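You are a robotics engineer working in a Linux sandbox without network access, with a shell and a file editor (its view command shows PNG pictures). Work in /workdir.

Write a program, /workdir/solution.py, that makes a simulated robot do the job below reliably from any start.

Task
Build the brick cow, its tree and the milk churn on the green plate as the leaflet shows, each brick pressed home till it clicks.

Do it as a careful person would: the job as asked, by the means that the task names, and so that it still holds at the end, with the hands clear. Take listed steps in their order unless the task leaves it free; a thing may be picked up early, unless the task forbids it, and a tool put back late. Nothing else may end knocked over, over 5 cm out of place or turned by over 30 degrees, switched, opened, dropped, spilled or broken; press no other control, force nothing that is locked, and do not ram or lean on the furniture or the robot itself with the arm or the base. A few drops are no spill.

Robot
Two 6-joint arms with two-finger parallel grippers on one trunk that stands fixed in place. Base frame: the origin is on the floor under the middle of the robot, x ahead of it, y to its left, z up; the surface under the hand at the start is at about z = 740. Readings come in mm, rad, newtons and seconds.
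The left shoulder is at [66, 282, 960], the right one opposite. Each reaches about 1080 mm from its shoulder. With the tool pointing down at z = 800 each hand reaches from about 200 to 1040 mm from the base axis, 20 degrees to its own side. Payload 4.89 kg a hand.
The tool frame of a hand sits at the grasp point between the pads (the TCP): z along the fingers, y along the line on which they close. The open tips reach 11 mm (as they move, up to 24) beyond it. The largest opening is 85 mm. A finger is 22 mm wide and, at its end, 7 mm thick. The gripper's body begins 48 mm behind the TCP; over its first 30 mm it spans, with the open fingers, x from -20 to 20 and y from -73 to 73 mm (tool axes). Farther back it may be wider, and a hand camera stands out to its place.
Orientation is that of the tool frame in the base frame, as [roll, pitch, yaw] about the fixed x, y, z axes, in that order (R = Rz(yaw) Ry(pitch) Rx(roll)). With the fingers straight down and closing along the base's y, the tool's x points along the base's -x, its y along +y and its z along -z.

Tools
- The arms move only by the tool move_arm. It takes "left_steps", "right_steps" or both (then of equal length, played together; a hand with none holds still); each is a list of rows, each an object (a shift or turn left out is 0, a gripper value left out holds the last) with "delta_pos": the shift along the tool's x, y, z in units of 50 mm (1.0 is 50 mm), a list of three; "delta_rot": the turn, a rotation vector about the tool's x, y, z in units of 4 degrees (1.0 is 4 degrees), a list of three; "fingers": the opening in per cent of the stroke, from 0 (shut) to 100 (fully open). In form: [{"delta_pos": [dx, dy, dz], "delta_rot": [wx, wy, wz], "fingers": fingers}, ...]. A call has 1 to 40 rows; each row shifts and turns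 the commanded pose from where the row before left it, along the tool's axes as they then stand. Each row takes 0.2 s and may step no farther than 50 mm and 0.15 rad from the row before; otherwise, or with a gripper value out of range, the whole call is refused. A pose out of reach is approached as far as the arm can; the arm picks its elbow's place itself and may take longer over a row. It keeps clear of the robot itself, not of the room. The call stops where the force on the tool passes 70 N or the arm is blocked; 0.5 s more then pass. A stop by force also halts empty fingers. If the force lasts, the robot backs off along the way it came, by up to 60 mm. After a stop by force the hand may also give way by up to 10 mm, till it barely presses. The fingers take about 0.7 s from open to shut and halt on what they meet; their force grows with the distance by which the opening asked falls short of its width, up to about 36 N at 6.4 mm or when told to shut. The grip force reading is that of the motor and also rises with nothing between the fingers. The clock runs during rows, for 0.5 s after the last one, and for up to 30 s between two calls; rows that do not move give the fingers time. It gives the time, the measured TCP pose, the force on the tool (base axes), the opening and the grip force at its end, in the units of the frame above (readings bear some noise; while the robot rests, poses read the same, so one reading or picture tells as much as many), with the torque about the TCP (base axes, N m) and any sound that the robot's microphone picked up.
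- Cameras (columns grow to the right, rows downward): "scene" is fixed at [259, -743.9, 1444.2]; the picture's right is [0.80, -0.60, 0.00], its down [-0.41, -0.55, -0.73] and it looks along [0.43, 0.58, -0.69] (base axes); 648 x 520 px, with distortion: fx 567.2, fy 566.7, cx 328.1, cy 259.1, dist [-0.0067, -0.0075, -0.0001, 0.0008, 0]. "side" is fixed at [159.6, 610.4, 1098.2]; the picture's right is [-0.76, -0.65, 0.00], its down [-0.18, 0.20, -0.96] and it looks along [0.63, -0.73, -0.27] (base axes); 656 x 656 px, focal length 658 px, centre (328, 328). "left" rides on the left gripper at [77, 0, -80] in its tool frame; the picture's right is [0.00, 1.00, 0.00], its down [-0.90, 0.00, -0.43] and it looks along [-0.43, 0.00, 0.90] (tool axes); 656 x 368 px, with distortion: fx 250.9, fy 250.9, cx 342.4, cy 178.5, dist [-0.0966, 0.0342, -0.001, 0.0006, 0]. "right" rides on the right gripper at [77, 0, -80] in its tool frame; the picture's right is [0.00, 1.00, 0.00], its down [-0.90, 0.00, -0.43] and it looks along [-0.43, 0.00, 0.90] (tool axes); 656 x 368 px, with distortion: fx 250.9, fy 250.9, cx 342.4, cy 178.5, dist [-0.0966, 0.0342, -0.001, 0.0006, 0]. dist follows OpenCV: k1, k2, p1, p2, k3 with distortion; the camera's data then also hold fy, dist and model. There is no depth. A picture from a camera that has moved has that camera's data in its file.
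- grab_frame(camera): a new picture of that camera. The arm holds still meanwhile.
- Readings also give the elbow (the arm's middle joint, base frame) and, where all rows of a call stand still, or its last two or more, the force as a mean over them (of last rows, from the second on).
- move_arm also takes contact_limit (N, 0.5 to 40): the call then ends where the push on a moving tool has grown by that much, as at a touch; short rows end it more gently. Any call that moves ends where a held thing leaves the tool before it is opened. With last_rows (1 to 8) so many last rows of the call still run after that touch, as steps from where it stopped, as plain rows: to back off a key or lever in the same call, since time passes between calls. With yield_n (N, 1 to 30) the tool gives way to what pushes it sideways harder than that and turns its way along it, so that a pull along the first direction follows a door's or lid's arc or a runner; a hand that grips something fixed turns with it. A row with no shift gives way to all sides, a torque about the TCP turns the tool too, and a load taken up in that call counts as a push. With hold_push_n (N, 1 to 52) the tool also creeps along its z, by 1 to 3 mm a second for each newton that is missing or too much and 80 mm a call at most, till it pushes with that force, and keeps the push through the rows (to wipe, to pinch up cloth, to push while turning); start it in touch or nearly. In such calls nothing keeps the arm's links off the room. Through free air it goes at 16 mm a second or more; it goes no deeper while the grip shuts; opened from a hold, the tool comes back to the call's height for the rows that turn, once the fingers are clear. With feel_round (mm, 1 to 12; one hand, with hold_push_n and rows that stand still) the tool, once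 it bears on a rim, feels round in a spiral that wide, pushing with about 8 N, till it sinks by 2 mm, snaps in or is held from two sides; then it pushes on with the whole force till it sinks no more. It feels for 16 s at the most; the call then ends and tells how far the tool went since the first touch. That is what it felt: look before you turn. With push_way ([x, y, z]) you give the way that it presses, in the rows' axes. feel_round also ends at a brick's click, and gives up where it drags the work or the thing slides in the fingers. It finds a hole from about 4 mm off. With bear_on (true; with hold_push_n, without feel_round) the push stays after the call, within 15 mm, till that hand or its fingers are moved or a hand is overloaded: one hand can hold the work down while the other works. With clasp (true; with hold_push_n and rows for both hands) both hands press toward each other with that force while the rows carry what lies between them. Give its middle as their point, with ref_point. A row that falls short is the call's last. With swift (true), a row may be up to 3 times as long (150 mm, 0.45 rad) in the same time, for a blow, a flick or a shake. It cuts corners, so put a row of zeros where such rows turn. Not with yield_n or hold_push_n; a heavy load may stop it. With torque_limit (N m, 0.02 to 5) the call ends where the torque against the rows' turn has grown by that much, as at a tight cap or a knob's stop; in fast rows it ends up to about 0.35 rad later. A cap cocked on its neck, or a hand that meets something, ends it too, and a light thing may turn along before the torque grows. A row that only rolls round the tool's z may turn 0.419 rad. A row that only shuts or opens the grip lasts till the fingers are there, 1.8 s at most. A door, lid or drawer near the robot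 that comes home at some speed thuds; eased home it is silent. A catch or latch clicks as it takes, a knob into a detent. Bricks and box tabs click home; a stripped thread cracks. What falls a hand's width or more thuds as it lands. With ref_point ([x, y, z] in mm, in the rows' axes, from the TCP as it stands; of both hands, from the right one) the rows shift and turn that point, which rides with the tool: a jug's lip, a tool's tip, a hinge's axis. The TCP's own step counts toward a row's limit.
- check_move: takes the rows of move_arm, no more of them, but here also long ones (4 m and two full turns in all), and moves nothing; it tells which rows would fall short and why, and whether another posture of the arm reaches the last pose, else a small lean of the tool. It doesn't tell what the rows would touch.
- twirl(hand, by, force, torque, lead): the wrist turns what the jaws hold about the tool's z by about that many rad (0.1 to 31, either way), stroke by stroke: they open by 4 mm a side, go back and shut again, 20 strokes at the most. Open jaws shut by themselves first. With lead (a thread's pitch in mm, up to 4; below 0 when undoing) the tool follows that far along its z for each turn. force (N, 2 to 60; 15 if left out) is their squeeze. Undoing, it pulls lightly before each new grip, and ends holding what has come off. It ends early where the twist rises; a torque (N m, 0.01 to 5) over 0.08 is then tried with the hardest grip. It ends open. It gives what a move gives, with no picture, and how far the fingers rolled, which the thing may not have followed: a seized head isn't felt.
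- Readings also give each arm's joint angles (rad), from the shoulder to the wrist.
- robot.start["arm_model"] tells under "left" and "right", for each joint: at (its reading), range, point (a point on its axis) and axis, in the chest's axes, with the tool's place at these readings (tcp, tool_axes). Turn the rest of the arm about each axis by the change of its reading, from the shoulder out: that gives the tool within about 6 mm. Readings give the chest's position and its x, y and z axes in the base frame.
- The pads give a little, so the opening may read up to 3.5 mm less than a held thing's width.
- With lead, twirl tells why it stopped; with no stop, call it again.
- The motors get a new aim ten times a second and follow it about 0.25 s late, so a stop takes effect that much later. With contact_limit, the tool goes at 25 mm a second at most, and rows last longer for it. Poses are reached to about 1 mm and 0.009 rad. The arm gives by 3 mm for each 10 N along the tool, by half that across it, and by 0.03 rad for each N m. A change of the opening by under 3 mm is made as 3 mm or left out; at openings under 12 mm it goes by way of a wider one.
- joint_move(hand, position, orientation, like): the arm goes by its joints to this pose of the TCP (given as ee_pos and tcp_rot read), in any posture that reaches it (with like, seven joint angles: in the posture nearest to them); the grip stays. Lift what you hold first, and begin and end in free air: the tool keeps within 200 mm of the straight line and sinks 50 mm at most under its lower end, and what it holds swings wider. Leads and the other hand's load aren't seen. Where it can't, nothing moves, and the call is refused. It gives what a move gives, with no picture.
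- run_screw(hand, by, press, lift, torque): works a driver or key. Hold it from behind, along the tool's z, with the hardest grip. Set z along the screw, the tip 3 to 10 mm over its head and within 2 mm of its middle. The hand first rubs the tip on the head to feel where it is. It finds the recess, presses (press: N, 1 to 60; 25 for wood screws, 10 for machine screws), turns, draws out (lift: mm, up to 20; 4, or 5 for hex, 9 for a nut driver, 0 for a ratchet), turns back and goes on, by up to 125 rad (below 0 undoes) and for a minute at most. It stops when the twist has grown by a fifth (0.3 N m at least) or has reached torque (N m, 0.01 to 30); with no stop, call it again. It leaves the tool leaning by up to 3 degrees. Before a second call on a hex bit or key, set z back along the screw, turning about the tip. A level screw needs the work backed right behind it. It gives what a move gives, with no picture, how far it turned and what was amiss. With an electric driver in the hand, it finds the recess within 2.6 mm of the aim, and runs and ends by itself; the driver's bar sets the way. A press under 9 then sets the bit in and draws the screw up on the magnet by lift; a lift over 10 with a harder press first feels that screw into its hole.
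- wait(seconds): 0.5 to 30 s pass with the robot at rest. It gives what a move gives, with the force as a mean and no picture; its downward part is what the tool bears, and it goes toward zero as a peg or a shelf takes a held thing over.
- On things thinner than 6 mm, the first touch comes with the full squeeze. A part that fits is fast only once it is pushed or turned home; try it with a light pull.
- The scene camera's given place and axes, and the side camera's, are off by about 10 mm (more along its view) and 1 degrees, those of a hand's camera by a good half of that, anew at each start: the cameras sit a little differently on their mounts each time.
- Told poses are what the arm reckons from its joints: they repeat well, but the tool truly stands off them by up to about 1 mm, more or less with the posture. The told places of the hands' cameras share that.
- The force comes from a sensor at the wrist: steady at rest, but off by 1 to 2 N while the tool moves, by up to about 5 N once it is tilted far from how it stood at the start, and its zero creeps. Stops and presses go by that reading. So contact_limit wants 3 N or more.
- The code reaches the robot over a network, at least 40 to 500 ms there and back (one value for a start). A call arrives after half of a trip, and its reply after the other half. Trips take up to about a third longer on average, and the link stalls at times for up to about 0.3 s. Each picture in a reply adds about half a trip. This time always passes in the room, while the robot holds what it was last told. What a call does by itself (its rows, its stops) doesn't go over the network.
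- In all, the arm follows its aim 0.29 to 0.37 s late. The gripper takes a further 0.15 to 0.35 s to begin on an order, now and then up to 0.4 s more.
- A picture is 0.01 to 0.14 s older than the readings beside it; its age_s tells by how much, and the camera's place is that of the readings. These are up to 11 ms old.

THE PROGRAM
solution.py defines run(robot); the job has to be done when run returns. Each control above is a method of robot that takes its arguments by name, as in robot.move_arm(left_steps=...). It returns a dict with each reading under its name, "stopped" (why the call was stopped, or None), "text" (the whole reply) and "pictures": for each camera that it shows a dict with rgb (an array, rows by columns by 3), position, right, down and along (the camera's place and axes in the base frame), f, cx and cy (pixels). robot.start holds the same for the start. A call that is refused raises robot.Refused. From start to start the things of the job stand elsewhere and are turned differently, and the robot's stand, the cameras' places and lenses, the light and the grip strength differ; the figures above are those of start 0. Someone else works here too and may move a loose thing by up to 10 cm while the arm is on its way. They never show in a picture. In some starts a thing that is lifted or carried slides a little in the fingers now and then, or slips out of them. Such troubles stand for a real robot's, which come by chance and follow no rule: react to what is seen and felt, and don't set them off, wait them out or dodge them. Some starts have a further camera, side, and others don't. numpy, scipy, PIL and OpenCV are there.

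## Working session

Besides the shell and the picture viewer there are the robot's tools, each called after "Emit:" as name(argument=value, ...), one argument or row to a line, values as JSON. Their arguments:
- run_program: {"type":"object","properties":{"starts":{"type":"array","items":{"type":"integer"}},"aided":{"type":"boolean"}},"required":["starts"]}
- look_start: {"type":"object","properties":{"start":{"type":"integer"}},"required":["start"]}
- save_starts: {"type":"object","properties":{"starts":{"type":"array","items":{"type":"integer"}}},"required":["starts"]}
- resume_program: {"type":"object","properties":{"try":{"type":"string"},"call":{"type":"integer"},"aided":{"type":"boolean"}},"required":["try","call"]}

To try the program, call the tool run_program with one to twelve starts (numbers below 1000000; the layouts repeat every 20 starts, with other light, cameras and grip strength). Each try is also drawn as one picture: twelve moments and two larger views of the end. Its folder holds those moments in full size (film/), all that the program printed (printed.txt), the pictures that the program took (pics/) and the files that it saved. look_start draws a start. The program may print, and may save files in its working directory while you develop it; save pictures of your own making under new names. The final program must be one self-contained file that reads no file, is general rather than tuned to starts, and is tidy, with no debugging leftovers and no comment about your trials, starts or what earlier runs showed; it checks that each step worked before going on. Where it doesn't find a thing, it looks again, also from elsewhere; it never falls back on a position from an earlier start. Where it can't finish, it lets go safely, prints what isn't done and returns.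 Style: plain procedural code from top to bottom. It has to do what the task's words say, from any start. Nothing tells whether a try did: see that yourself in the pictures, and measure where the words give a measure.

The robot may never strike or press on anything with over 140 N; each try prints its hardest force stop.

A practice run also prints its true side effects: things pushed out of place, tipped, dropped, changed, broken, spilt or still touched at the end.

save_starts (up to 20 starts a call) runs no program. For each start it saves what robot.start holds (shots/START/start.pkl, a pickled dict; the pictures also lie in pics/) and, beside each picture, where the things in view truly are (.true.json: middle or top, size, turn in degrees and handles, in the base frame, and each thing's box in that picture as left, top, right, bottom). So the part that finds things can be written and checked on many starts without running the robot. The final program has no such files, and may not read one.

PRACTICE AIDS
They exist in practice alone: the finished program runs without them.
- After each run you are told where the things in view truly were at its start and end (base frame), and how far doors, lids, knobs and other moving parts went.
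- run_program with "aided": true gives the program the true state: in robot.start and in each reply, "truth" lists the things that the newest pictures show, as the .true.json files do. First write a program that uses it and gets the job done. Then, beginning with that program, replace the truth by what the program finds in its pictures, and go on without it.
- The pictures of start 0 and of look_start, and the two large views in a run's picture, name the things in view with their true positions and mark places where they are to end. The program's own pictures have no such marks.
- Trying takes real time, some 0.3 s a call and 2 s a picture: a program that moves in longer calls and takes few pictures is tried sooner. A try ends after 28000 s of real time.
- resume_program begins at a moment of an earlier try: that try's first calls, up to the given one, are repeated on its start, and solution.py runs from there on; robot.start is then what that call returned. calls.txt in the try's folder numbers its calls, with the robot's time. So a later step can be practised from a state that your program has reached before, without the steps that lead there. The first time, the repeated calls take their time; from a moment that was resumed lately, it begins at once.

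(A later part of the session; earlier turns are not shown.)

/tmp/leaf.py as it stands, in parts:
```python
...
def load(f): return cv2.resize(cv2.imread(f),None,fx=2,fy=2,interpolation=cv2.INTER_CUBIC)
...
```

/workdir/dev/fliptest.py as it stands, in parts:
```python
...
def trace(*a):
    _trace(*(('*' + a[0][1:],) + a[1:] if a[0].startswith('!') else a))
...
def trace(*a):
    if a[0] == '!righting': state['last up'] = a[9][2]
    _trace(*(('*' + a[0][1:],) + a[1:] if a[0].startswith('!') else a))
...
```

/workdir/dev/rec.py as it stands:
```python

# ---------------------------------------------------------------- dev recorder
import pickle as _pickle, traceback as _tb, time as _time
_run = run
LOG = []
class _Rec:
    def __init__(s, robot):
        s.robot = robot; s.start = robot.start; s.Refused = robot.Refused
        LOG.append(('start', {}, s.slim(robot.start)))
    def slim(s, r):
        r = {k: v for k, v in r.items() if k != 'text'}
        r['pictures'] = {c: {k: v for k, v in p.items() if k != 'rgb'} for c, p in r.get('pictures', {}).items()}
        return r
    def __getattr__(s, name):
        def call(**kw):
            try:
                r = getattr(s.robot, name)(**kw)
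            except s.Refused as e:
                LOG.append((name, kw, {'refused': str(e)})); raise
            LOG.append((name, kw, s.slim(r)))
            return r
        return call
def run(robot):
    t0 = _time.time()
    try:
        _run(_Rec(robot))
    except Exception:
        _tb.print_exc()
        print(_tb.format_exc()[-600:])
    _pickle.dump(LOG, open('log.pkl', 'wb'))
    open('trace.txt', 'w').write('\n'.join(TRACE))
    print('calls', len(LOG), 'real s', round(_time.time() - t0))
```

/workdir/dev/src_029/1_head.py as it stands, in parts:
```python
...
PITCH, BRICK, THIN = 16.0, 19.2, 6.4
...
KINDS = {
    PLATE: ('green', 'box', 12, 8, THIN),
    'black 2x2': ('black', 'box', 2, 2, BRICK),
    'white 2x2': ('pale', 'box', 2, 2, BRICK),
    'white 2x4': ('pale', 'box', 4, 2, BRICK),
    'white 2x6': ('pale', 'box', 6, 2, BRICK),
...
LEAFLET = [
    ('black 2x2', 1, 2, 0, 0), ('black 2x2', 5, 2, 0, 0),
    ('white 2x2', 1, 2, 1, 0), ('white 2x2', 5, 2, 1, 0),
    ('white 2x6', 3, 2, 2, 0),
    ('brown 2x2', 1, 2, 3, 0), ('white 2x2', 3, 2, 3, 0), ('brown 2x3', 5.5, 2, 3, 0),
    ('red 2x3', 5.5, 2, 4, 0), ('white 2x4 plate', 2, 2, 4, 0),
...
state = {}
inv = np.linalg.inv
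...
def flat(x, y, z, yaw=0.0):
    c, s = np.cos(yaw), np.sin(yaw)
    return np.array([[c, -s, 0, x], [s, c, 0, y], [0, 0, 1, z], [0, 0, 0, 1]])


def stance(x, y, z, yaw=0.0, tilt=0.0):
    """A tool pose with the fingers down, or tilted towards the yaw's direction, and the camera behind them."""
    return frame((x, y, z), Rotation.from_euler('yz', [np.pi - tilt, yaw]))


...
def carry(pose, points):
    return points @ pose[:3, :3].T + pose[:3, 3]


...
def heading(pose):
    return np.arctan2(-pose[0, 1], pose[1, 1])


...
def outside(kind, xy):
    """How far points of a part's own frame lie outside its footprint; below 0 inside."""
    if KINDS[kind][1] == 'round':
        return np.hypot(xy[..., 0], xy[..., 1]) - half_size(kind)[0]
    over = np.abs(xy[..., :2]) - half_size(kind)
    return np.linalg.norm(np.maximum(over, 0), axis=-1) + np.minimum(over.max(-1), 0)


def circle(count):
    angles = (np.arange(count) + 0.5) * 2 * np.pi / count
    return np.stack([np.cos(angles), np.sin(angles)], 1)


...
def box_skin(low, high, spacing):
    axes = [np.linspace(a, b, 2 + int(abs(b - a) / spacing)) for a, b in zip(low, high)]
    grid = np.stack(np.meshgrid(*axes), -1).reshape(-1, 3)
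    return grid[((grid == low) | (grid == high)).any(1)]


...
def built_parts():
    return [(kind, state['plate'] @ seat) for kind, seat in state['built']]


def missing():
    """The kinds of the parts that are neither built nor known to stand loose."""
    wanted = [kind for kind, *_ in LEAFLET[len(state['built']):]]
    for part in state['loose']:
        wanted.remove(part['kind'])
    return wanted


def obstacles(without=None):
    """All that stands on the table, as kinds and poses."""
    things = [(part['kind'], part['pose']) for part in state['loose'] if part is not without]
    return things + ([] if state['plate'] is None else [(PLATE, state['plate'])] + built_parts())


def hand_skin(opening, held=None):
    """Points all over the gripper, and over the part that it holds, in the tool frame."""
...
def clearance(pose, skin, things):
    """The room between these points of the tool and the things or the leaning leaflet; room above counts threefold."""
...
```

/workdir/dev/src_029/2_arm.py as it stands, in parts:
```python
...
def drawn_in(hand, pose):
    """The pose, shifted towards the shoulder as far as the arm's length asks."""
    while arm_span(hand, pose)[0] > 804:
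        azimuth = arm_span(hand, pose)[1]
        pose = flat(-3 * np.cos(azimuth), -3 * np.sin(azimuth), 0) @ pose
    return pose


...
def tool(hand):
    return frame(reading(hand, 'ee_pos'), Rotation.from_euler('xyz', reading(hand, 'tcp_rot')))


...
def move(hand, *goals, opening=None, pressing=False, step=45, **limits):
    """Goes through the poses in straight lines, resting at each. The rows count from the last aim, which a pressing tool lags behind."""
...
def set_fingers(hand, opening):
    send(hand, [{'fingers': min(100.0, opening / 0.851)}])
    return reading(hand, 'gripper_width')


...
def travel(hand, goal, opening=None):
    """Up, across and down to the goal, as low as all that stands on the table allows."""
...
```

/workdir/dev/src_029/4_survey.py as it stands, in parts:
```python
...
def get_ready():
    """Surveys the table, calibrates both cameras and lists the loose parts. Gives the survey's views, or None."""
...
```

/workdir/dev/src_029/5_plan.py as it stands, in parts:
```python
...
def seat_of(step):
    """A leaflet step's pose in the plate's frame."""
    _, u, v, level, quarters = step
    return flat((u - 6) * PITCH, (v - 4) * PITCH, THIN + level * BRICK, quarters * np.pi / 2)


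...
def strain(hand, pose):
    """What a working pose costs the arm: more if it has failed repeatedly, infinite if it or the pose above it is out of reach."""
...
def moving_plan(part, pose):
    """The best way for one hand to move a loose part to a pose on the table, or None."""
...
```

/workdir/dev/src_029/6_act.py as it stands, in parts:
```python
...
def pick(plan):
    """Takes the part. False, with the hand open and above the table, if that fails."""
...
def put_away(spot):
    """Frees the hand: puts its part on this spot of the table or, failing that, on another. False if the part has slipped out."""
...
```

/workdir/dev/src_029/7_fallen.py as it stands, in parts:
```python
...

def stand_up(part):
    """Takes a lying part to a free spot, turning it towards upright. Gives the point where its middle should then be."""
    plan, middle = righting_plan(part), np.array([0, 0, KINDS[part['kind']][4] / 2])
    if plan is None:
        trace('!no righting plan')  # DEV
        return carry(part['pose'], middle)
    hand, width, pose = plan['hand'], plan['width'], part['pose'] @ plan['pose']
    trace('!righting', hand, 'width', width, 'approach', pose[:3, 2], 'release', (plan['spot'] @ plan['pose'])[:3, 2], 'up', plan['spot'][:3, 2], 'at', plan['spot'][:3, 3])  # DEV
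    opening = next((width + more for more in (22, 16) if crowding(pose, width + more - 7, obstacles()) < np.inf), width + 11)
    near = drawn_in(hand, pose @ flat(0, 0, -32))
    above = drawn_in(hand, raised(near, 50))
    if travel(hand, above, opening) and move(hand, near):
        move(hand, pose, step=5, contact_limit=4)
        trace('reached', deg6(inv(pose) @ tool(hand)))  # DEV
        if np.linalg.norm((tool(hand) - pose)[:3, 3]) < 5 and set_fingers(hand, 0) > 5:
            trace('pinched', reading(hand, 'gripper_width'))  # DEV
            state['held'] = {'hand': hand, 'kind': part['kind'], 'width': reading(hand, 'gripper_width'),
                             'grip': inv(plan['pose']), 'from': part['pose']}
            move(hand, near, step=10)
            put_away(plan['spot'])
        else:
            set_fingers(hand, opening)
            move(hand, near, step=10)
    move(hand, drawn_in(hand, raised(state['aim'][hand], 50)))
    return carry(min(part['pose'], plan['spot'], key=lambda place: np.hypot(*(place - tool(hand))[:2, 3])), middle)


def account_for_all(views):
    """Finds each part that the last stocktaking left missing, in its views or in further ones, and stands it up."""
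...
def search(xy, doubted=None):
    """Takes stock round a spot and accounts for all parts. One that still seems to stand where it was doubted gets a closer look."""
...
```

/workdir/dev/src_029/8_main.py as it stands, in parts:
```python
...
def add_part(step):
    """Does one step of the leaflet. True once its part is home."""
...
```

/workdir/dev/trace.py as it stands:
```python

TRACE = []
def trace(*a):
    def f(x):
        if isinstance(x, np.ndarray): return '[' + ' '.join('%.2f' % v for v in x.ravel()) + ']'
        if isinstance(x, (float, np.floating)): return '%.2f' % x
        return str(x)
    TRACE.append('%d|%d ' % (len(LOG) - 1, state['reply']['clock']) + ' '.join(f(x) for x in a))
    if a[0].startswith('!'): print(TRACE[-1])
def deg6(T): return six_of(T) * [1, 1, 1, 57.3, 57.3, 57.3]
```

```bash
cd /workdir && cat src/1_head.py src/2_arm.py
```

```text
"""Builds the brick cow, its tree and the milk churn on the green plate.

The hand cameras survey the table and are calibrated on the plate's studs. Each
brick is then found again from close by, gripped, lined up over its studs and
pressed till it clicks. Lengths are in mm, angles in rad, poses are 4 x 4 matrices.
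"""
from itertools import product

import cv2
import numpy as np
from scipy.ndimage import gaussian_filter
from scipy.optimize import least_squares, linear_sum_assignment
from scipy.spatial.transform import Rotation

PITCH, BRICK, THIN = 16.0, 19.2, 6.4
STUD_HEIGHT, STUD_RADIUS, HOLE_RADIUS = 4.5, 4.7, 2.7

# Bright rings by their inner and outer radius and how far out they are compared: a stud's top and a tube on an underside.
STUD_RING, TUBE_RING = (HOLE_RADIUS, np.inf, 4.3), (5.2, 6.6, 8.4)

# Colour, shape, studs along x, studs along y, height. A part's frame is at the middle of its underside.
PLATE = 'green base plate'
KINDS = {
    PLATE: ('green', 'box', 12, 8, THIN),
    'black 2x2': ('black', 'box', 2, 2, BRICK),
    'white 2x2': ('pale', 'box', 2, 2, BRICK),
    'white 2x4': ('pale', 'box', 4, 2, BRICK),
    'white 2x6': ('pale', 'box', 6, 2, BRICK),
    'white 2x4 plate': ('pale', 'box', 4, 2, THIN),
    'brown 2x2': ('brown', 'box', 2, 2, BRICK),
    'brown 2x3': ('brown', 'box', 3, 2, BRICK),
    'brown 2x4': ('brown', 'box', 4, 2, BRICK),
    'brown round': ('brown', 'round', 2, 2, BRICK),
    'red 2x3': ('red', 'box', 3, 2, BRICK),
    'pink slope': ('pink', 'slope', 2, 2, BRICK),
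    'yellow round': ('yellow', 'round', 1, 1, BRICK),
    'grey round': ('pale', 'round', 2, 2, BRICK),
    'lime 4x4 plate': ('lime', 'box', 4, 4, THIN),
    'lime 2x2': ('lime', 'box', 2, 2, BRICK),
}

# The leaflet, in its order: the part, its middle in studs from the plate's corner,
# the height of its underside over the plate in bricks, and its quarter turns.
LEAFLET = [
    ('black 2x2', 1, 2, 0, 0), ('black 2x2', 5, 2, 0, 0),
    ('white 2x2', 1, 2, 1, 0), ('white 2x2', 5, 2, 1, 0),
    ('white 2x6', 3, 2, 2, 0),
    ('brown 2x2', 1, 2, 3, 0), ('white 2x2', 3, 2, 3, 0), ('brown 2x3', 5.5, 2, 3, 0),
    ('red 2x3', 5.5, 2, 4, 0), ('white 2x4 plate', 2, 2, 4, 0),
    ('white 2x4', 6, 2, 5, 0),
    ('brown 2x4', 5, 2, 6, 1), ('pink slope', 7, 2, 6, 0),
    ('yellow round', 5.5, 0.5, 7, 0), ('yellow round', 5.5, 3.5, 7, 0),
    ('brown round', 10, 6, 0, 0), ('grey round', 11, 1, 0, 0),
    ('brown round', 10, 6, 1, 0),
    ('lime 4x4 plate', 10, 6, 2, 0),
    ('lime 2x2', 10, 6, 7 / 3, 0),
]

SIDE = {'left': 1, 'right': -1}
SHOULDERS = {'left': (60, 420, 960), 'right': (60, -420, 960)}
TABLE_GUESS = 740.0
HOVER, ENTERED = 7.0, 2.3  # heights over the seat: where a press begins, and below which the studs have entered
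OFFSETS = [(0, 0), (0, 0), (0.8, 0), (-0.8, 0), (0, 0.8), (0, -0.8)]
GRID_X, GRID_Y = np.arange(280.0, 1200, 2), np.arange(-850.0, 850, 2)
CAMERA_MOUNT = np.array([[0, -0.90278, -0.43010, 77], [1, 0, 0, 0], [0, -0.43010, 0.90278, -80], [0, 0, 0, 1]])

# What the program knows as it goes; run() fills it.
state = {}
inv = np.linalg.inv


# ---------------------------------------------------------------- poses and shapes

def frame(position, rotation):
    pose = np.eye(4)
    pose[:3, :3], pose[:3, 3] = rotation.as_matrix(), position
    return pose


def flat(x, y, z, yaw=0.0):
    c, s = np.cos(yaw), np.sin(yaw)
    return np.array([[c, -s, 0, x], [s, c, 0, y], [0, 0, 1, z], [0, 0, 0, 1]])


def stance(x, y, z, yaw=0.0, tilt=0.0):
    """A tool pose with the fingers down, or tilted towards the yaw's direction, and the camera behind them."""
    return frame((x, y, z), Rotation.from_euler('yz', [np.pi - tilt, yaw]))


def nudge(six):
    return frame(six[:3], Rotation.from_rotvec(six[3:6]))


def six_of(pose):
    return np.r_[pose[:3, 3], Rotation.from_matrix(pose[:3, :3]).as_rotvec()]


def carry(pose, points):
    return points @ pose[:3, :3].T + pose[:3, 3]


def wrap(angle):
    return (angle + np.pi) % (2 * np.pi) - np.pi


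def heading(pose):
    return np.arctan2(-pose[0, 1], pose[1, 1])


def half_size(kind):
    return np.array(KINDS[kind][2:4]) * PITCH / 2 - 0.1


def symmetry(kind):
    """The smallest turn that leaves a part looking the same."""
    _, shape, along, across, _ = KINDS[kind]
    return 2 * np.pi if shape == 'slope' else np.pi / 2 if along == across else np.pi


def lattice(along, across):
    return PITCH * np.array([[i - (along - 1) / 2, j - (across - 1) / 2] for i in range(along) for j in range(across)])


def studs_of(kind):
    cells = lattice(*KINDS[kind][2:4])
    return cells[cells[:, 0] < 0] if KINDS[kind][1] == 'slope' else cells


def outside(kind, xy):
    """How far points of a part's own frame lie outside its footprint; below 0 inside."""
    if KINDS[kind][1] == 'round':
        return np.hypot(xy[..., 0], xy[..., 1]) - half_size(kind)[0]
    over = np.abs(xy[..., :2]) - half_size(kind)
    return np.linalg.norm(np.maximum(over, 0), axis=-1) + np.minimum(over.max(-1), 0)


def circle(count):
    angles = (np.arange(count) + 0.5) * 2 * np.pi / count
    return np.stack([np.cos(angles), np.sin(angles)], 1)


def top_outline(kind):
    """Points round a part's level top, 2 mm apart, and their outward normals."""
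    shape, (a, b) = KINDS[kind][1], half_size(kind)
    if shape == 'round':
        normals = circle(int(np.pi * a))
        return a * normals, normals
    front = 0 if shape == 'slope' else a
    edge = [(x, s * b, 0, s) for s in (-1, 1) for x in np.arange(2 - a, front - 1, 2)]
    edge += [(x, y, s, 0) for x, s in ((-a, -1), (front, 1)) for y in np.arange(2 - b, b - 1, 2)]
    return np.array(edge)[:, :2], np.array(edge)[:, 2:]


def box_corners(low, high):
    return np.array([[x, y, z] for x in (low[0], high[0]) for y in (low[1], high[1]) for z in (low[2], high[2])], float)


def part_corners(kind, pose):
    return carry(pose, box_corners((*-half_size(kind), 0), (*half_size(kind), KINDS[kind][4] + STUD_HEIGHT)))


def hull_points(kind):
    """Points that span a part: the corners or rims of its body, and the rims of its studs."""
    (a, b), shape, height = half_size(kind), KINDS[kind][1], KINDS[kind][4]
    foot = a * circle(20) if shape == 'round' else np.array([[-a, -b], [-a, b], [a, b], [a, -b]])
    top = np.minimum(foot, (0, b)) if shape == 'slope' else foot
    studs = (studs_of(kind)[:, None] + STUD_RADIUS * circle(8)).reshape(-1, 2)
    rings = ((foot, 0), (foot, 4), (top, height), (studs, height + STUD_HEIGHT))
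    return np.vstack([np.c_[ring, np.full(len(ring), z)] for ring, z in rings])


def box_skin(low, high, spacing):
    axes = [np.linspace(a, b, 2 + int(abs(b - a) / spacing)) for a, b in zip(low, high)]
    grid = np.stack(np.meshgrid(*axes), -1).reshape(-1, 3)
    return grid[((grid == low) | (grid == high)).any(1)]


def fingertip(opening):
    """How far the fingertips reach beyond the TCP."""
    return np.sqrt(57 ** 2 - (opening / 2 - 6) ** 2) - 32.8


def gripper_boxes(opening):
    """Boxes in the tool frame that hold the pads, the knuckles, the body, the wrist and the camera."""
    tip, half = fingertip(opening), opening / 2
    boxes = [((-11, s * half, tip - 38), (11, s * (half + 7.5), tip)) for s in (-1, 1)]
    boxes += [((-11, s * half, tip - 38), (11, s * (half + 12), tip - 24)) for s in (-1, 1)]
    boxes += [((-20, s * half, tip - 62), (20, s * (half + 32), tip - 36)) for s in (-1, 1)]
    return boxes + [((-20, -75, -103), (20, 75, -48)), ((-56, -45, -300), (45, 45, -84)), ((38, -22, -116), (97, 22, -84))]


def built_parts():
    return [(kind, state['plate'] @ seat) for kind, seat in state['built']]


def missing():
    """The kinds of the parts that are neither built nor known to stand loose."""
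    wanted = [kind for kind, *_ in LEAFLET[len(state['built']):]]
    for part in state['loose']:
        wanted.remove(part['kind'])
    return wanted


def obstacles(without=None):
    """All that stands on the table, as kinds and poses."""
    things = [(part['kind'], part['pose']) for part in state['loose'] if part is not without]
    return things + ([] if state['plate'] is None else [(PLATE, state['plate'])] + built_parts())


def hand_skin(opening, held=None):
    """Points all over the gripper, and over the part that it holds, in the tool frame."""
    opening = round(opening)
    if opening not in state['skins']:
        state['skins'][opening] = np.vstack([box_skin(*box, 3 if i < 2 else 8) for i, box in enumerate(gripper_boxes(opening))])
    if held is None:
        return state['skins'][opening]
    half = half_size(held['kind'])
    return np.vstack([state['skins'][opening], carry(held['grip'], box_skin((*-half, 0), (*half, KINDS[held['kind']][4]), 7))])


def clearance(pose, skin, things):
    """The room between these points of the tool and the things or the leaning leaflet; room above counts threefold."""
    points = carry(pose, skin)
    if points[:, 2].min() < state['table'] + 0.6:
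        return 0
    foot = state['foot'][np.searchsorted(GRID_Y[:-1], points[:, 1])]
    room = (foot + 0.55 * (points[:, 2] - state['table']) - points[:, 0]).min() - 6
    for kind, place in things:
        top = place[2, 3] + KINDS[kind][4]
        if np.hypot(*(place - pose)[:2, 3]) < 170 + half_size(kind)[0] and top > pose[2, 3] - 80:
            low = points[points[:, 2] < top + 15]
            if len(low):
                beside, above = outside(kind, carry(inv(place), low)), 3 * (low[:, 2] - top)
                room = min(room, np.maximum(beside, above).min(), np.maximum(beside + 3.2, above - 3 * STUD_HEIGHT).min())
    return room


# ---------------------------------------------------------------- the arms

def forearm_end(hand, pose):
    """Where the wrist begins for this tool pose, from the shoulder, and which way the arm then points."""
    wrist = pose[:3, 3] - 242.2 * pose[:3, 2] - SHOULDERS[hand]
    azimuth = np.arctan2(wrist[1], wrist[0]) + SIDE[hand] * np.arcsin(134 / max(np.hypot(*wrist[:2]), 134))
    link = np.cross(pose[:3, 2], [-np.sin(azimuth), np.cos(azimuth), 0])
    return wrist - 100 * link / np.linalg.norm(link), azimuth


def arm_span(hand, pose):
    """How far the upper arm and forearm have to stretch for this tool pose, and which way the arm then points."""
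    joint, azimuth = forearm_end(hand, pose)
    return np.hypot(joint[0] * np.cos(azimuth) + joint[1] * np.sin(azimuth), joint[2]), azimuth


def wrist_clear(hand, pose):
    """Whether the forearm's end, which hangs low behind a tilted tool, keeps off what is built."""
    if pose[2, 2] < -0.95:
        return True
    joint = forearm_end(hand, pose)[0] + SHOULDERS[hand]
    return all(place[2, 3] < joint[2] - 80 or np.hypot(*(place[:2, 3] - joint[:2])) > 230 for _, place in built_parts())


def reachable(hand, pose):
    span, azimuth = arm_span(hand, pose)
    return (250 < span < 805 and abs(wrap(heading(pose) - azimuth)) < 2.7
            and SIDE[hand] * pose[1, 3] > -270 and wrist_clear(hand, pose))


def drawn_in(hand, pose):
    """The pose, shifted towards the shoulder as far as the arm's length asks."""
    while arm_span(hand, pose)[0] > 804:
        azimuth = arm_span(hand, pose)[1]
        pose = flat(-3 * np.cos(azimuth), -3 * np.sin(azimuth), 0) @ pose
    return pose


def raised(pose, by):
    return flat(0, 0, by) @ pose


def reading(hand, name):
    return state['reply'][f'{hand}_{name}']


def tool(hand):
    return frame(reading(hand, 'ee_pos'), Rotation.from_euler('xyz', reading(hand, 'tcp_rot')))


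def between(hand, start, goal, step=45):
    """Poses along the straight way, one for each row, turning the way round that the wrist allows."""
    yaws = [azimuth + wrap(heading(pose) - azimuth) for pose in (start, goal) for azimuth in [arm_span(hand, pose)[1]]]
    first, last = (flat(0, 0, 0, -yaw) @ pose for yaw, pose in zip(yaws, (start, goal)))
    lean, shift, turn = six_of(inv(first) @ last)[3:], (goal - start)[:3, 3], yaws[1] - yaws[0]
    count = int(max(np.linalg.norm(shift) / step, np.hypot(turn, np.linalg.norm(lean)) / 0.135)) + 1
    return [flat(*(start[:3, 3] + t * shift), yaws[0] + t * turn)
            @ frame((0, 0, 0), Rotation.from_matrix(first[:3, :3]) * Rotation.from_rotvec(t * lean))
            for t in np.arange(1, count + 1) / count]


def send(hand, rows, **limits):
    """Plays rows, 40 to a call. False if a call was stopped."""
    for first in range(0, len(rows), 40):
        state['reply'] = state['robot'].move_arm(**{hand + '_steps': rows[first:first + 40]}, **limits)
        for sound in state['heard']:
            state['heard'][sound] += str(state['reply'].get('heard')).count(sound)
        if state['reply'].get('heard') or state['reply']['stopped']: trace('reply', state['reply'].get('heard'), str(state['reply']['stopped'])[:75])  # DEV
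        if state['reply']['stopped']:
            state['aim'][hand] = tool(hand)
            return False
    return True


def move(hand, *goals, opening=None, pressing=False, step=45, **limits):
    """Goes through the poses in straight lines, resting at each. The rows count from the last aim, which a pressing tool lags behind."""
    rows = []
    for goal in goals:
        poses = [state['aim'][hand]] + between(hand, state['aim'][hand], goal, step)
        rows += [{'delta_pos': (six[:3] / 50).tolist(), 'delta_rot': (np.degrees(six[3:]) / 4).tolist()}
                 for six in (six_of(inv(a) @ b) for a, b in zip(poses, poses[1:]))] + [{}]
        state['aim'][hand] = goal
    if opening is not None:
        rows[0]['fingers'] = min(100.0, opening / 0.851)
    if not send(hand, rows, **limits):
        return False
    if pressing:
        return True
    miss = six_of(inv(goals[-1]) @ tool(hand))
    distance, turn = np.linalg.norm(miss[:3]), np.linalg.norm(miss[3:])
    state['aim'][hand] = goals[-1] @ nudge(miss / 2 if distance < 1.2 and turn < 0.015 else miss)
    if not (distance < 4 and turn < 0.03): trace('!missed', hand, miss, goals[-1][:3, 3], np.array(reading(hand, 'wrist_force')))  # DEV
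    return distance < 4 and turn < 0.03


def set_fingers(hand, opening):
    send(hand, [{'fingers': min(100.0, opening / 0.851)}])
    return reading(hand, 'gripper_width')


def holding():
    """Whether the fingers still have the part between them."""
    held = state['held']
    return held is not None and abs(reading(held['hand'], 'gripper_width') - held['width']) < 4


def travel(hand, goal, opening=None):
    """Up, across and down to the goal, as low as all that stands on the table allows."""
    if hand != state['busy']:
        park()
        state['busy'] = hand
    skin = hand_skin(max(reading(hand, 'gripper_width'), opening or 0), state['held'])
    things = obstacles()
    for _ in range(2):
        start = state['aim'][hand]
        for height in state['table'] + np.arange(70, 330, 15):
            way = [drawn_in(hand, raised(pose, max(0, height - pose[2, 3]))) for pose in (start, goal)]
            farthest = max(between(hand, *way), key=lambda pose: arm_span(hand, pose)[0])
            if arm_span(hand, farthest)[0] > 810:
                way.insert(1, drawn_in(hand, farthest))
            poses = way[:1] + [pose for leg in zip(way, way[1:]) for pose in between(hand, *leg, 20)]
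            if all(clearance(pose, skin, things) > 20 and wrist_clear(hand, pose) for pose in poses):
                break
        if way[0][2, 3] > start[2, 3] + 1 and opening is not None:
            move(hand, way.pop(0))
        way = [pose for pose in way if min(abs(pose - end).max() for end in (start, goal)) > 1]
        if move(hand, *way, goal, opening=opening, step=45 if state['held'] is None else 25):
            return True
        if state['held'] is not None and not holding():
            break
    return False


def park():
    hand = state['busy']
    if hand is not None:
        travel(hand, stance(500, 540 * SIDE[hand], 1000))
    state['busy'] = None
```

```bash
cd /workdir && cat src/5_plan.py && python3 - <<'E'
import pickle,numpy as np
from scipy.spatial.transform import Rotation as R
np.set_printoptions(precision=1,suppress=True,linewidth=200)
L=pickle.load(open('runs/029_start115/log.pkl','rb'))
for i in (407,408):
    r=L[i-1][2]; p=np.array(r['right_ee_pos']); M=R.from_euler('xyz',r['right_tcp_rot']).as_matrix()
    for s in L[i][1]['right_steps']:
        p=p+M@np.array(s.get('delta_pos',[0,0,0]))*50; M=M@R.from_rotvec(np.radians(4)*np.array(s.get('delta_rot',[0,0,0]))).as_matrix()
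        print(i,p,M[:,2])
E
```

```text
# ---------------------------------------------------------------- planning

def seat_of(step):
    """A leaflet step's pose in the plate's frame."""
    _, u, v, level, quarters = step
    return flat((u - 6) * PITCH, (v - 4) * PITCH, THIN + level * BRICK, quarters * np.pi / 2)


def studs_under(kind, seat, built):
    """The studs that a part sits on, in its own frame."""
    below = [(PLATE, np.eye(4))] + built
    studs = np.vstack([carry(inv(seat) @ pose, np.c_[studs_of(other), np.full(len(studs_of(other)), KINDS[other][4])])
                       for other, pose in below])
    return studs[(abs(studs[:, 2]) < 1) & (outside(kind, studs) < 0)]


def grasps(kind):
    """The ways to hold a part: a cost, the tool's pose in the part's frame, the frame of the pinch and the width."""
    shape, height, half = KINDS[kind][1], KINDS[kind][4], half_size(kind)
    count = {'box': 4, 'slope': 2, 'round': 24 if half[0] > 10 else 12}[shape]
    ways = []
    for yaw in np.arange(count) * 2 * np.pi / count:
        length, width = 2 * (half if abs(np.cos(yaw)) > 0.5 else half[::-1])
        offsets = [offset for offset in (0, 8, -8, 24, -24) if offset == 0 or abs(offset) < length / 2 - 14]
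        for tilt in np.radians([0, 15, -15, 30, -30]) if width < 70 else []:
            for offset in offsets:
                pinch = flat(0, 0, 0, yaw) @ flat(offset, 0, height / 2)
                lowest = (6.5 if height == BRICK else 1.2) - height / 2
                tip = fingertip(width)
                pose = pinch @ stance((6 - tip) * np.sin(tilt), 0, lowest + tip * np.cos(tilt) + 11 * abs(np.sin(tilt)), 0, tilt)
                cost = (tilt / 0.26) ** 2 * (1.5 if height == BRICK else 6) + 1.5 * (width > length)
                ways.append({'cost': cost, 'pose': pose, 'pinch': pinch, 'width': width})
    return ways


def strain(hand, pose):
    """What a working pose costs the arm: more if it has failed repeatedly, infinite if it or the pose above it is out of reach."""
    if not (reachable(hand, pose) and reachable(hand, raised(pose, 35))):
        return np.inf
    span, azimuth = arm_span(hand, pose)
    failures = sum(hand == other and abs((pose - there) * (60, 60, 60, 1)).max() < 7 for other, there in state['failed'])
    return 0.1 * wrap(heading(pose) - azimuth) ** 2 + max(span - 760, 0) / 60 + 2 * max(failures - 1, 0)


def crowding(pose, width, things):
    """What the lack of room costs a grasp; infinite if the fingers don't fit."""
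    room = min(clearance(pose, hand_skin(width + more), things) for more in (0, 7))
    return np.inf if room < 2 else 0.3 * max(7 - room, 0)


def cheapest(options):
    """The best of (cost, plan, poses with the things round them), looking at the room only where it matters."""
    best = None
    for cost, plan, stops in sorted((one for one in options if one[0] < np.inf), key=lambda one: one[0]):
        if best is not None and cost >= best['cost']:
            break
        for pose, things in stops:
            cost += crowding(pose, plan['grasp']['width'], things) if cost < np.inf else 0
        if cost < (np.inf if best is None else best['cost']):
            best = {**plan, 'cost': cost}
    return best


def ways_to_seat(kind, seat, plate, built):
    """Each hand, grasp and turn of the part that can reach the seat, with its cost and the tool's pose there."""
    middle = studs_under(kind, seat, built).mean(0)
    turn = np.pi / 6 if half_size(kind)[0] < 10 else symmetry(kind)
    ways = []
    for grasp in grasps(kind):
        for spin in (flat(0, 0, 0, yaw) for yaw in np.arange(0, 6.28, turn)):
            off_middle = np.hypot(*((spin @ grasp['pinch'])[:2, 3] - middle[:2]))
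            pose = plate @ seat @ spin @ grasp['pose']
            for hand in SIDE if off_middle < 10 else []:
                cost = grasp['cost'] + 0.4 * off_middle + strain(hand, pose)
                if cost < np.inf:
                    ways.append((cost, {'hand': hand, 'grasp': grasp, 'seat': seat @ spin}, pose))
    return ways


def direct_plan(parts, ways):
    """The best way for one hand to take one of the parts straight to its seat, or None."""
    options = []
    for part in parts:
        things = obstacles(part)
        for cost, plan, pose in ways:
            pick = part['pose'] @ plan['grasp']['pose']
            cost += strain(plan['hand'], pick) + 0.3 * (plan['hand'] != state['busy'])
            options.append((cost, {**plan, 'part': part}, [(pick, things), (pose, things)]))
    return cheapest(options)


def free_spots(part, near):
    """Spots on the table with room for the part and the fingers, the nearest to the given place first."""
    radius = np.linalg.norm(half_size(part['kind']))
    spots = np.stack(np.meshgrid(GRID_X[::10], GRID_Y[::10], [state['table']]), -1).reshape(-1, 3)
    spots = spots[state['work area'][cell_of(spots)] > radius]
    room = state['foot'][cell_of(spots)[1]] - spots[:, 0] - 40
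    for kind, pose in obstacles(part):
        room = np.minimum(room, outside(kind, carry(inv(pose), spots)) - (25 if kind == PLATE else 0))
    order = np.argsort(np.linalg.norm(spots[:, :2] - near, axis=1) + 12 * np.maximum(radius + 35 - room, 0))
    return spots[order][room[order] > radius + 5]


def moving_plan(part, pose):
    """The best way for one hand to move a loose part to a pose on the table, or None."""
    things, options = obstacles(part), []
    for grasp in grasps(part['kind']):
        stops = [(where @ grasp['pose'], things) for where in (part['pose'], pose)]
        for hand in SIDE:
            cost = 0.5 * grasp['cost'] + 0.1 * np.hypot(*grasp['pinch'][:2, 3]) + sum(strain(hand, stop) for stop, _ in stops)
            options.append((cost, {'hand': hand, 'grasp': grasp, 'part': part, 'spot': pose}, stops))
    return cheapest(options)


def relay_plan(parts, ways):
    """The best way to put one of the parts where a hand can take it to its seat well, or None."""
    best = None
    for part in parts:
        start = part['pose']
        for spot in free_spots(part, (0.75 * state['plate'][0, 3] + 100, 0))[:36:3]:
            for yaw in heading(start) + np.array([0, 0.7, -0.7, 1.6, -1.6]):
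                first = moving_plan(part, flat(*spot, yaw))
                if first is not None and (best is None or first['cost'] + ways[0][0] < best['cost'] - 0.3):
                    part['pose'] = first['spot']
                    second = direct_plan([part], ways)
                    part['pose'] = start
                    if second is not None and (best is None or first['cost'] + second['cost'] < best['cost']):
                        best = {**first, 'cost': first['cost'] + second['cost']}
            if best is not None and best['cost'] < ways[0][0] + 2:
                return best
    return best


def clearing_plan(part):
    """The best way to take a close neighbour of the part out of the fingers' way, or None."""
    others = [other for other in state['loose'] if other is not part]
    gaps = [outside(part['kind'], carry(inv(part['pose']), part_corners(other['kind'], other['pose']))).min() for other in others]
    for gap, other in sorted(zip(gaps, others), key=lambda pair: pair[0]):
        for spot in free_spots(other, other['pose'][:2, 3])[:12] if gap < 30 else []:
            plan = moving_plan(other, flat(*spot, heading(other['pose'])))
            if plan is not None:
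                return plan
    return None


def plan_step(kind, seat):
    parts = [part for part in state['loose'] if part['kind'] == kind]
    parts = [part for part in parts if part['pose'][2, 3] > state['table'] + 3] or parts
    things = [(PLATE, state['plate'])] + built_parts()
    ways = ways_to_seat(kind, seat, state['plate'], state['built'])
    ways = sorted(((cost, plan, pose) for cost, plan, pose in ways if clearance(pose, hand_skin(plan['grasp']['width']), things) > 2),
                  key=lambda way: way[0])
    if not (ways and parts):
        return None
    direct = direct_plan(parts, ways)
    if direct is not None and direct['cost'] < ways[0][0] + 4:
        return direct
    relay = relay_plan(parts, ways)
    if direct is None:
        return relay or clearing_plan(parts[0])
    return relay if relay is not None and relay['cost'] + 2.5 < direct['cost'] else direct


def pressing_plan(top):
    """The best hand and pose for resting the shut fingertips on the studs at this pose, tilted ones by their edge; or None."""
    things, options = obstacles(), []
    for tilt, yaw, hand in product((0, 0.2, -0.2, 0.4, -0.4), np.arange(4) * np.pi / 2, SIDE):
        pose = top @ stance(0, 0, 0, yaw, tilt) @ flat(-11 * np.sign(tilt), 0, 5 * abs(tilt) - fingertip(0))
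        cost = strain(hand, pose) + 40 * tilt ** 2 + 0.5 * (hand != state['busy'])
        cost += 0.1 * abs(wrap(heading(pose) - heading(state['aim'][hand])))
        options.append((cost, {'hand': hand, 'pose': pose, 'grasp': {'width': 0}}, [(raised(pose, 4), things)]))
    return cheapest(options)


def building_cost(plate):
    """How awkward the seats are for the arms with the plate counted this way round."""
    built, total = [], 0
    for step in LEAFLET:
        things = [(kind, plate @ seat) for kind, seat in built]
        best = cheapest((cost, plan, [(pose, things)]) for cost, plan, pose in ways_to_seat(step[0], seat_of(step), plate, built))
        total += 1000 if best is None else best['cost']
        built.append((step[0], seat_of(step)))
    return total

407 [ 659.6 -219.6  785.8] [-0.   0.5 -0.9]
407 [ 659.6 -223.6  792.7] [-0.   0.5 -0.9]
407 [ 659.6 -227.6  799.7] [-0.   0.5 -0.9]
407 [ 659.6 -231.6  806.6] [-0.   0.5 -0.9]
407 [ 659.6 -231.6  806.6] [-0.   0.5 -0.9]
408 [ 659.6 -231.5  828. ] [ 0.   0.5 -0.9]
408 [ 659.6 -231.5  849.7] [ 0.   0.5 -0.9]
408 [ 659.6 -231.5  871.3] [ 0.   0.5 -0.9]
408 [ 659.6 -231.5  893. ] [ 0.   0.5 -0.9]
408 [ 659.6 -231.5  914.6] [ 0.   0.5 -0.9]
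408 [ 659.6 -231.5  914.6] [ 0.   0.5 -0.9]
408 [ 646.3 -251.2  914.6] [ 0.   0.5 -0.9]
408 [ 633.  -271.   914.6] [ 0.   0.5 -0.9]
408 [ 619.8 -290.7  914.6] [ 0.   0.5 -0.9]
408 [ 606.5 -310.4  914.6] [ 0.   0.5 -0.9]
408 [ 593.2 -330.1  914.6] [ 0.   0.5 -0.9]
408 [ 579.9 -349.9  914.6] [ 0.   0.5 -0.9]
408 [ 579.9 -349.9  914.6] [ 0.   0.5 -0.9]
408 [ 579.9 -349.9  894.3] [ 0.   0.5 -0.9]
408 [ 579.9 -349.9  874. ] [ 0.   0.5 -0.9]
408 [ 579.9 -349.9  853.7] [ 0.   0.5 -0.9]
408 [ 579.9 -349.9  833.4] [ 0.   0.5 -0.9]
408 [ 579.9 -349.9  813.1] [ 0.   0.5 -0.9]
408 [ 579.9 -349.9  813.1] [ 0.   0.5 -0.9]
```

```bash
cd /workdir && python3 - <<'E'
import numpy as np, solution as S
from scipy.spatial.transform import Rotation as R
plate=S.flat(690.0,-174.5,739.6,np.radians(95.74-180))
for dy in (0,-2,2):
    pl=S.flat(0,dy,0)@plate
    head=pl@S.seat_of(S.LEAFLET[10])
    up=np.array([-0.13,0,0.99]);x=np.array([-0.98,-0.15,-0.13]);y=np.cross(up,x)
    M=np.eye(4);M[:3,:3]=np.c_[x,y,up];M[:3,3]=np.array([658.26,-207.12,764.35])-11.85*up
    pts=S.carry(S.flat(0,-16,0)@M,S.box_skin((-15.9,-15.9,0),(15.9,15.9,4),2))
    print(dy,'sideways gap slope-head after the 32 mm retreat',S.outside('white 2x4',S.carry(S.inv(head),pts)).min().round(1),'head underside z',head[2,3].round(1))
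E
cat dev/seatdrop2.py; echo ------; cat dev/droptest.py; echo -----; cat build.sh
```

```text
0 sideways gap slope-head after the 32 mm retreat -3.3 head underside z 842.0
-2 sideways gap slope-head after the 32 mm retreat -5.2 head underside z 842.0
2 sideways gap slope-head after the 32 mm retreat -1.3 head underside z 842.0

# ---------------------------------------------------------------- dev: aligned drops and slides over the seat
_line_up, _add = line_up, add_part
RNG = np.random.default_rng(0)
FAULT = {}
def add_part(step):
    global RNG
    if len(state['built']) == 0:
        RNG = np.random.default_rng(int(state['plate'][0, 3] * 100) + 1)
        FAULT.update(drop=set(RNG.choice(20, 2, replace=False)) | {12, 15, 16, 17})
    return _add(step)
def line_up(pose, away, studs):
    n = len(state['built'])
    if n not in FAULT['drop']:
        return _line_up(pose, away, studs)
    FAULT['drop'].discard(n)
    held = state['held']; hand, to_tool = held['hand'], inv(held['grip'])
    if not _line_up(pose, away, studs): return False
    at = state['aim'][hand]
    trace('!FAULT drop', held['kind'])
    set_fingers(hand, held['width'] + 8); move(hand, raised(at, 30)); set_fingers(hand, 0)
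    return False
------

# ---------------------------------------------------------------- dev: drop test
import copy as _copy
CASES = []
_look, _lying, _trace = look, lying_pose, trace
def trace(*a):
    _trace(*(('*' + a[0][1:],) + a[1:] if a[0].startswith('!') else a))
def look(hand):
    v = _look(hand); v['k'] = sum(l[0] == 'grab_frame' for l in LOG) - 1; return v
def _truth():
    out = {}
    for l in LOG[-14:]:
        t = l[2].get('truth') or []
        for x in (t.get('things', []) if isinstance(t, dict) else t): out[x['name'], tuple(np.round(np.array(x['centre']) / 5))] = x
    return list(out.values())
def lying_pose(views, kind, middle):
    t0 = _time.time(); r = _lying(views, kind, middle)
    snap = _copy.deepcopy({k: state[k] for k in ('mount', 'plate', 'built', 'loose', 'held', 'table', 'wood', 'foot', 'work area', 'search area')})
    T = _truth(); T = min(T, key=lambda x: np.linalg.norm(np.array(x['centre']) - middle)) if T else None
    CASES.append((len(LOG) - 1, kind, middle, [{k: x for k, x in v.items() if k not in ('image', 'colour', 'seen')} for v in views], snap, r, T))
    _pickle.dump(CASES, open('cases.pkl', 'wb'))
    if T: trace('truth', T['name'], T['centre'], 'yaw', T['yaw'], 'tilt', T['tilt'], 'time', _time.time() - t0)
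    return r
def build():
    rng = np.random.default_rng(int(abs(state['reply']['left_ee_pos'][0]) * 10 + abs(state['reply']['right_ee_pos'][1]) * 1000) + SEED)
    views = get_ready()
    state['plate'] = min(state['plate'], state['plate'] @ flat(0, 0, 0, np.pi), key=building_cost)
    account_for_all(views)
    for step in LEAFLET[:rng.integers(*BUILD)]:
        if not add_part(step): return
    res = []
    for n in range(DROPS):
        part = state['loose'][rng.integers(len(state['loose']))]
        mode = MODES[rng.integers(len(MODES))]
        for _ in range(30):
            P = state['plate']
            if mode == 'plate': xy = carry(P, np.r_[rng.uniform(-90, 90), rng.uniform(-5, 55), 0])
            elif mode == 'edge': xy = carry(P, np.r_[rng.uniform(-90, 90), rng.choice([-1, 1]) * rng.uniform(60, 76), 0])
            elif mode == 'cow': xy = carry(P, np.r_[rng.uniform(-100, 20), -32 + rng.uniform(-28, 28), 0])
            elif mode == 'part': xy = state['loose'][rng.integers(len(state['loose']))]['pose'][:3, 3] + np.r_[rng.uniform(-20, 20, 2), 0]
            else: xy = free_spots(part, P[:2, 3] + rng.uniform(-200, 200, 2))[0]
            plan = moving_plan(part, flat(xy[0], xy[1], 960, heading(part['pose']) + rng.uniform(-1, 1)))
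            if plan is not None: break
        if plan is None or not pick(plan):
            search(part['pose'][:2, 3], part); continue
        hand, held = plan['hand'], state['held']
        pose = plan['spot'] @ inv(held['grip'])
        if mode == 'tilt':
            for _ in range(20):
                t = stance(*pose[:3, 3], heading(pose), rng.choice([-1, 1]) * rng.uniform(0.7, 1.0))
                if reachable(hand, raised(t, -60)): pose = t; break
        skin = hand_skin(held['width'] + 10, held)
        while clearance(raised(pose, -10), skin, obstacles()) > 60 and pose[2, 3] > 830: pose = raised(pose, -10)
        pose = drawn_in(hand, raised(pose, rng.uniform(0, 40)))
        travel(hand, pose)
        trace('!DROP', n, part['kind'], mode, pose[:3, 3])
        let_go()
        c0 = len(LOG)
        search(tool(hand)[:2, 3])
        trace('!RESULT', part['kind'], mode, 'missing', missing(), 'calls', len(LOG) - c0)
        res.append('%s/%s/%s' % (part['kind'], mode, 'FAIL' if missing() else len(LOG) - c0))
        if missing(): break
    print('; '.join(res))
    del LEAFLET[len(state['built']):]
SEED, BUILD, DROPS, MODES = 1, (2, 13), 7, ['plate', 'edge', 'cow', 'cow', 'part', 'tilt', 'tilt']
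-----
#!/bin/bash
cd /workdir
if [ "$1" = final ]; then cat src/[1-9]_*.py | grep -v '# DEV$' > solution.py
else (cat src/[1-9]_*.py dev/trace.py dev/rec.py; [ -n "$2" ] && cat "$2") > solution.py; fi
python3 -m py_compile solution.py && wc -l solution.py
```

```bash
cd /workdir && python3 - <<'E'
p='src/7_fallen.py'
s=open(p).read()
s=s.replace('''def stand_up(part):
''','''def draw_out(pose):
    """Brings a part that was pinched at this pose off its place and out from under all that overhangs it."""
    held, things = state['held'], obstacles()
    hand, skin, lifted = held['hand'], hand_skin(held['width'], held), pose @ flat(0, 0, -14)
    ends = [pose @ flat(0, 0, -32)] + [flat(*shift, 4) @ lifted for reach in (15, 30, 45) for shift in reach * circle(12)]
    end = max((drawn_in(hand, end) for end in ends), key=lambda end: min(clearance(end, skin, things), 8))
    trace('draw out', (end - pose)[:3, 3], clearance(end, skin, things), 'plain', clearance(ends[0], skin, things))  # DEV
    move(hand, drawn_in(hand, lifted), end, step=10)


def stand_up(part):
''')
s=s.replace('''            move(hand, near, step=10)
            put_away(plan['spot'])''','''            draw_out(pose)
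            put_away(plan['spot'])''')
open(p,'w').write(s)
E
cat > dev/undertest.py <<'E'

# ---------------------------------------------------------------- dev: parts put under the overhangs
def build():
    rng = np.random.default_rng(int(abs(state['reply']['left_ee_pos'][0]) * 10 + abs(state['reply']['right_ee_pos'][1]) * 1000) + 3)
    views = get_ready()
    state['plate'] = min(state['plate'], state['plate'] @ flat(0, 0, 0, np.pi), key=building_cost)
    account_for_all(views)
    for step in LEAFLET[:rng.integers(11, 14)]:
        if not add_part(step): return
    res = []
    for n in range(5):
        for _ in range(20):
            part = state['loose'][rng.integers(len(state['loose']))]
            P = state['plate']
            plan = moving_plan(part, flat(*P[:2, 3], 900, heading(part['pose'])))
            if plan is not None: break
        if plan is None or not pick(plan):
            search(part['pose'][:2, 3], part); continue
        hand, held = plan['hand'], state['held']
        skin, own = hand_skin(held['width'] + 8), hand_skin(held['width'], held)[len(hand_skin(held['width'])):]
        ok = False
        for _ in range(600):
            xy = (rng.uniform(22, 44), -32 + rng.uniform(-14, 14)) if rng.random() < 0.7 or len(state['built']) < 12 else (rng.uniform(-32, 0), rng.uniform(0, 14))
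            pose = stance(0, 0, 0, rng.uniform(-np.pi, np.pi), rng.choice([-1, 1]) * rng.uniform(0.3, 0.7))
            pts = carry(pose, own)
            pose = flat(*(carry(P, np.r_[xy, 0])[:2] - pts.mean(0)[:2]), P[2, 3] + THIN + 6 - pts[:, 2].min()) @ pose
            way = [pose @ flat(0, 0, -a) for a in range(0, 101, 10)]
            def gap(w):
                g = 99
                for k, pl in built_parts():
                    l = carry(inv(pl) @ w, own)
                    g = min(g, np.maximum(np.maximum(outside(k, l), l[:, 2] - KINDS[k][4] - 4.5), -l[:, 2]).min())
                return g
            if all(strain(hand, w) < 3 for w in way[::5]) and all(clearance(w, skin, obstacles()) > 4 and gap(w) > 4 for w in way) and clearance(way[-1], hand_skin(held['width'], held), obstacles()) > 6:
                ok = True; break
        if not ok:
            put_away(held['from']); res.append('noplace'); continue
        travel(hand, way[-1]); move(hand, pose, step=15)
        trace('!DROP', n, part['kind'], xy)
        state['held'] = None
        set_fingers(hand, held['width'] + 8); move(hand, way[-1], step=15)
        c0, P0 = len(LOG), state['plate']
        search(tool(hand)[:2, 3])
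        d = deg6(inv(P0) @ state['plate'])[[0, 1, 5]]
        trace('!RESULT', part['kind'], 'missing', missing(), 'calls', len(LOG) - c0, 'plate moved', d)
        res.append('%s/%s/%s' % (part['kind'], 'FAIL' if missing() else len(LOG) - c0, np.round(d).astype(int)))
        if missing(): break
    print('; '.join(res))
    del LEAFLET[len(state['built']):]
E
./build.sh dev dev/undertest.py
```

```text
1833 solution.py
```

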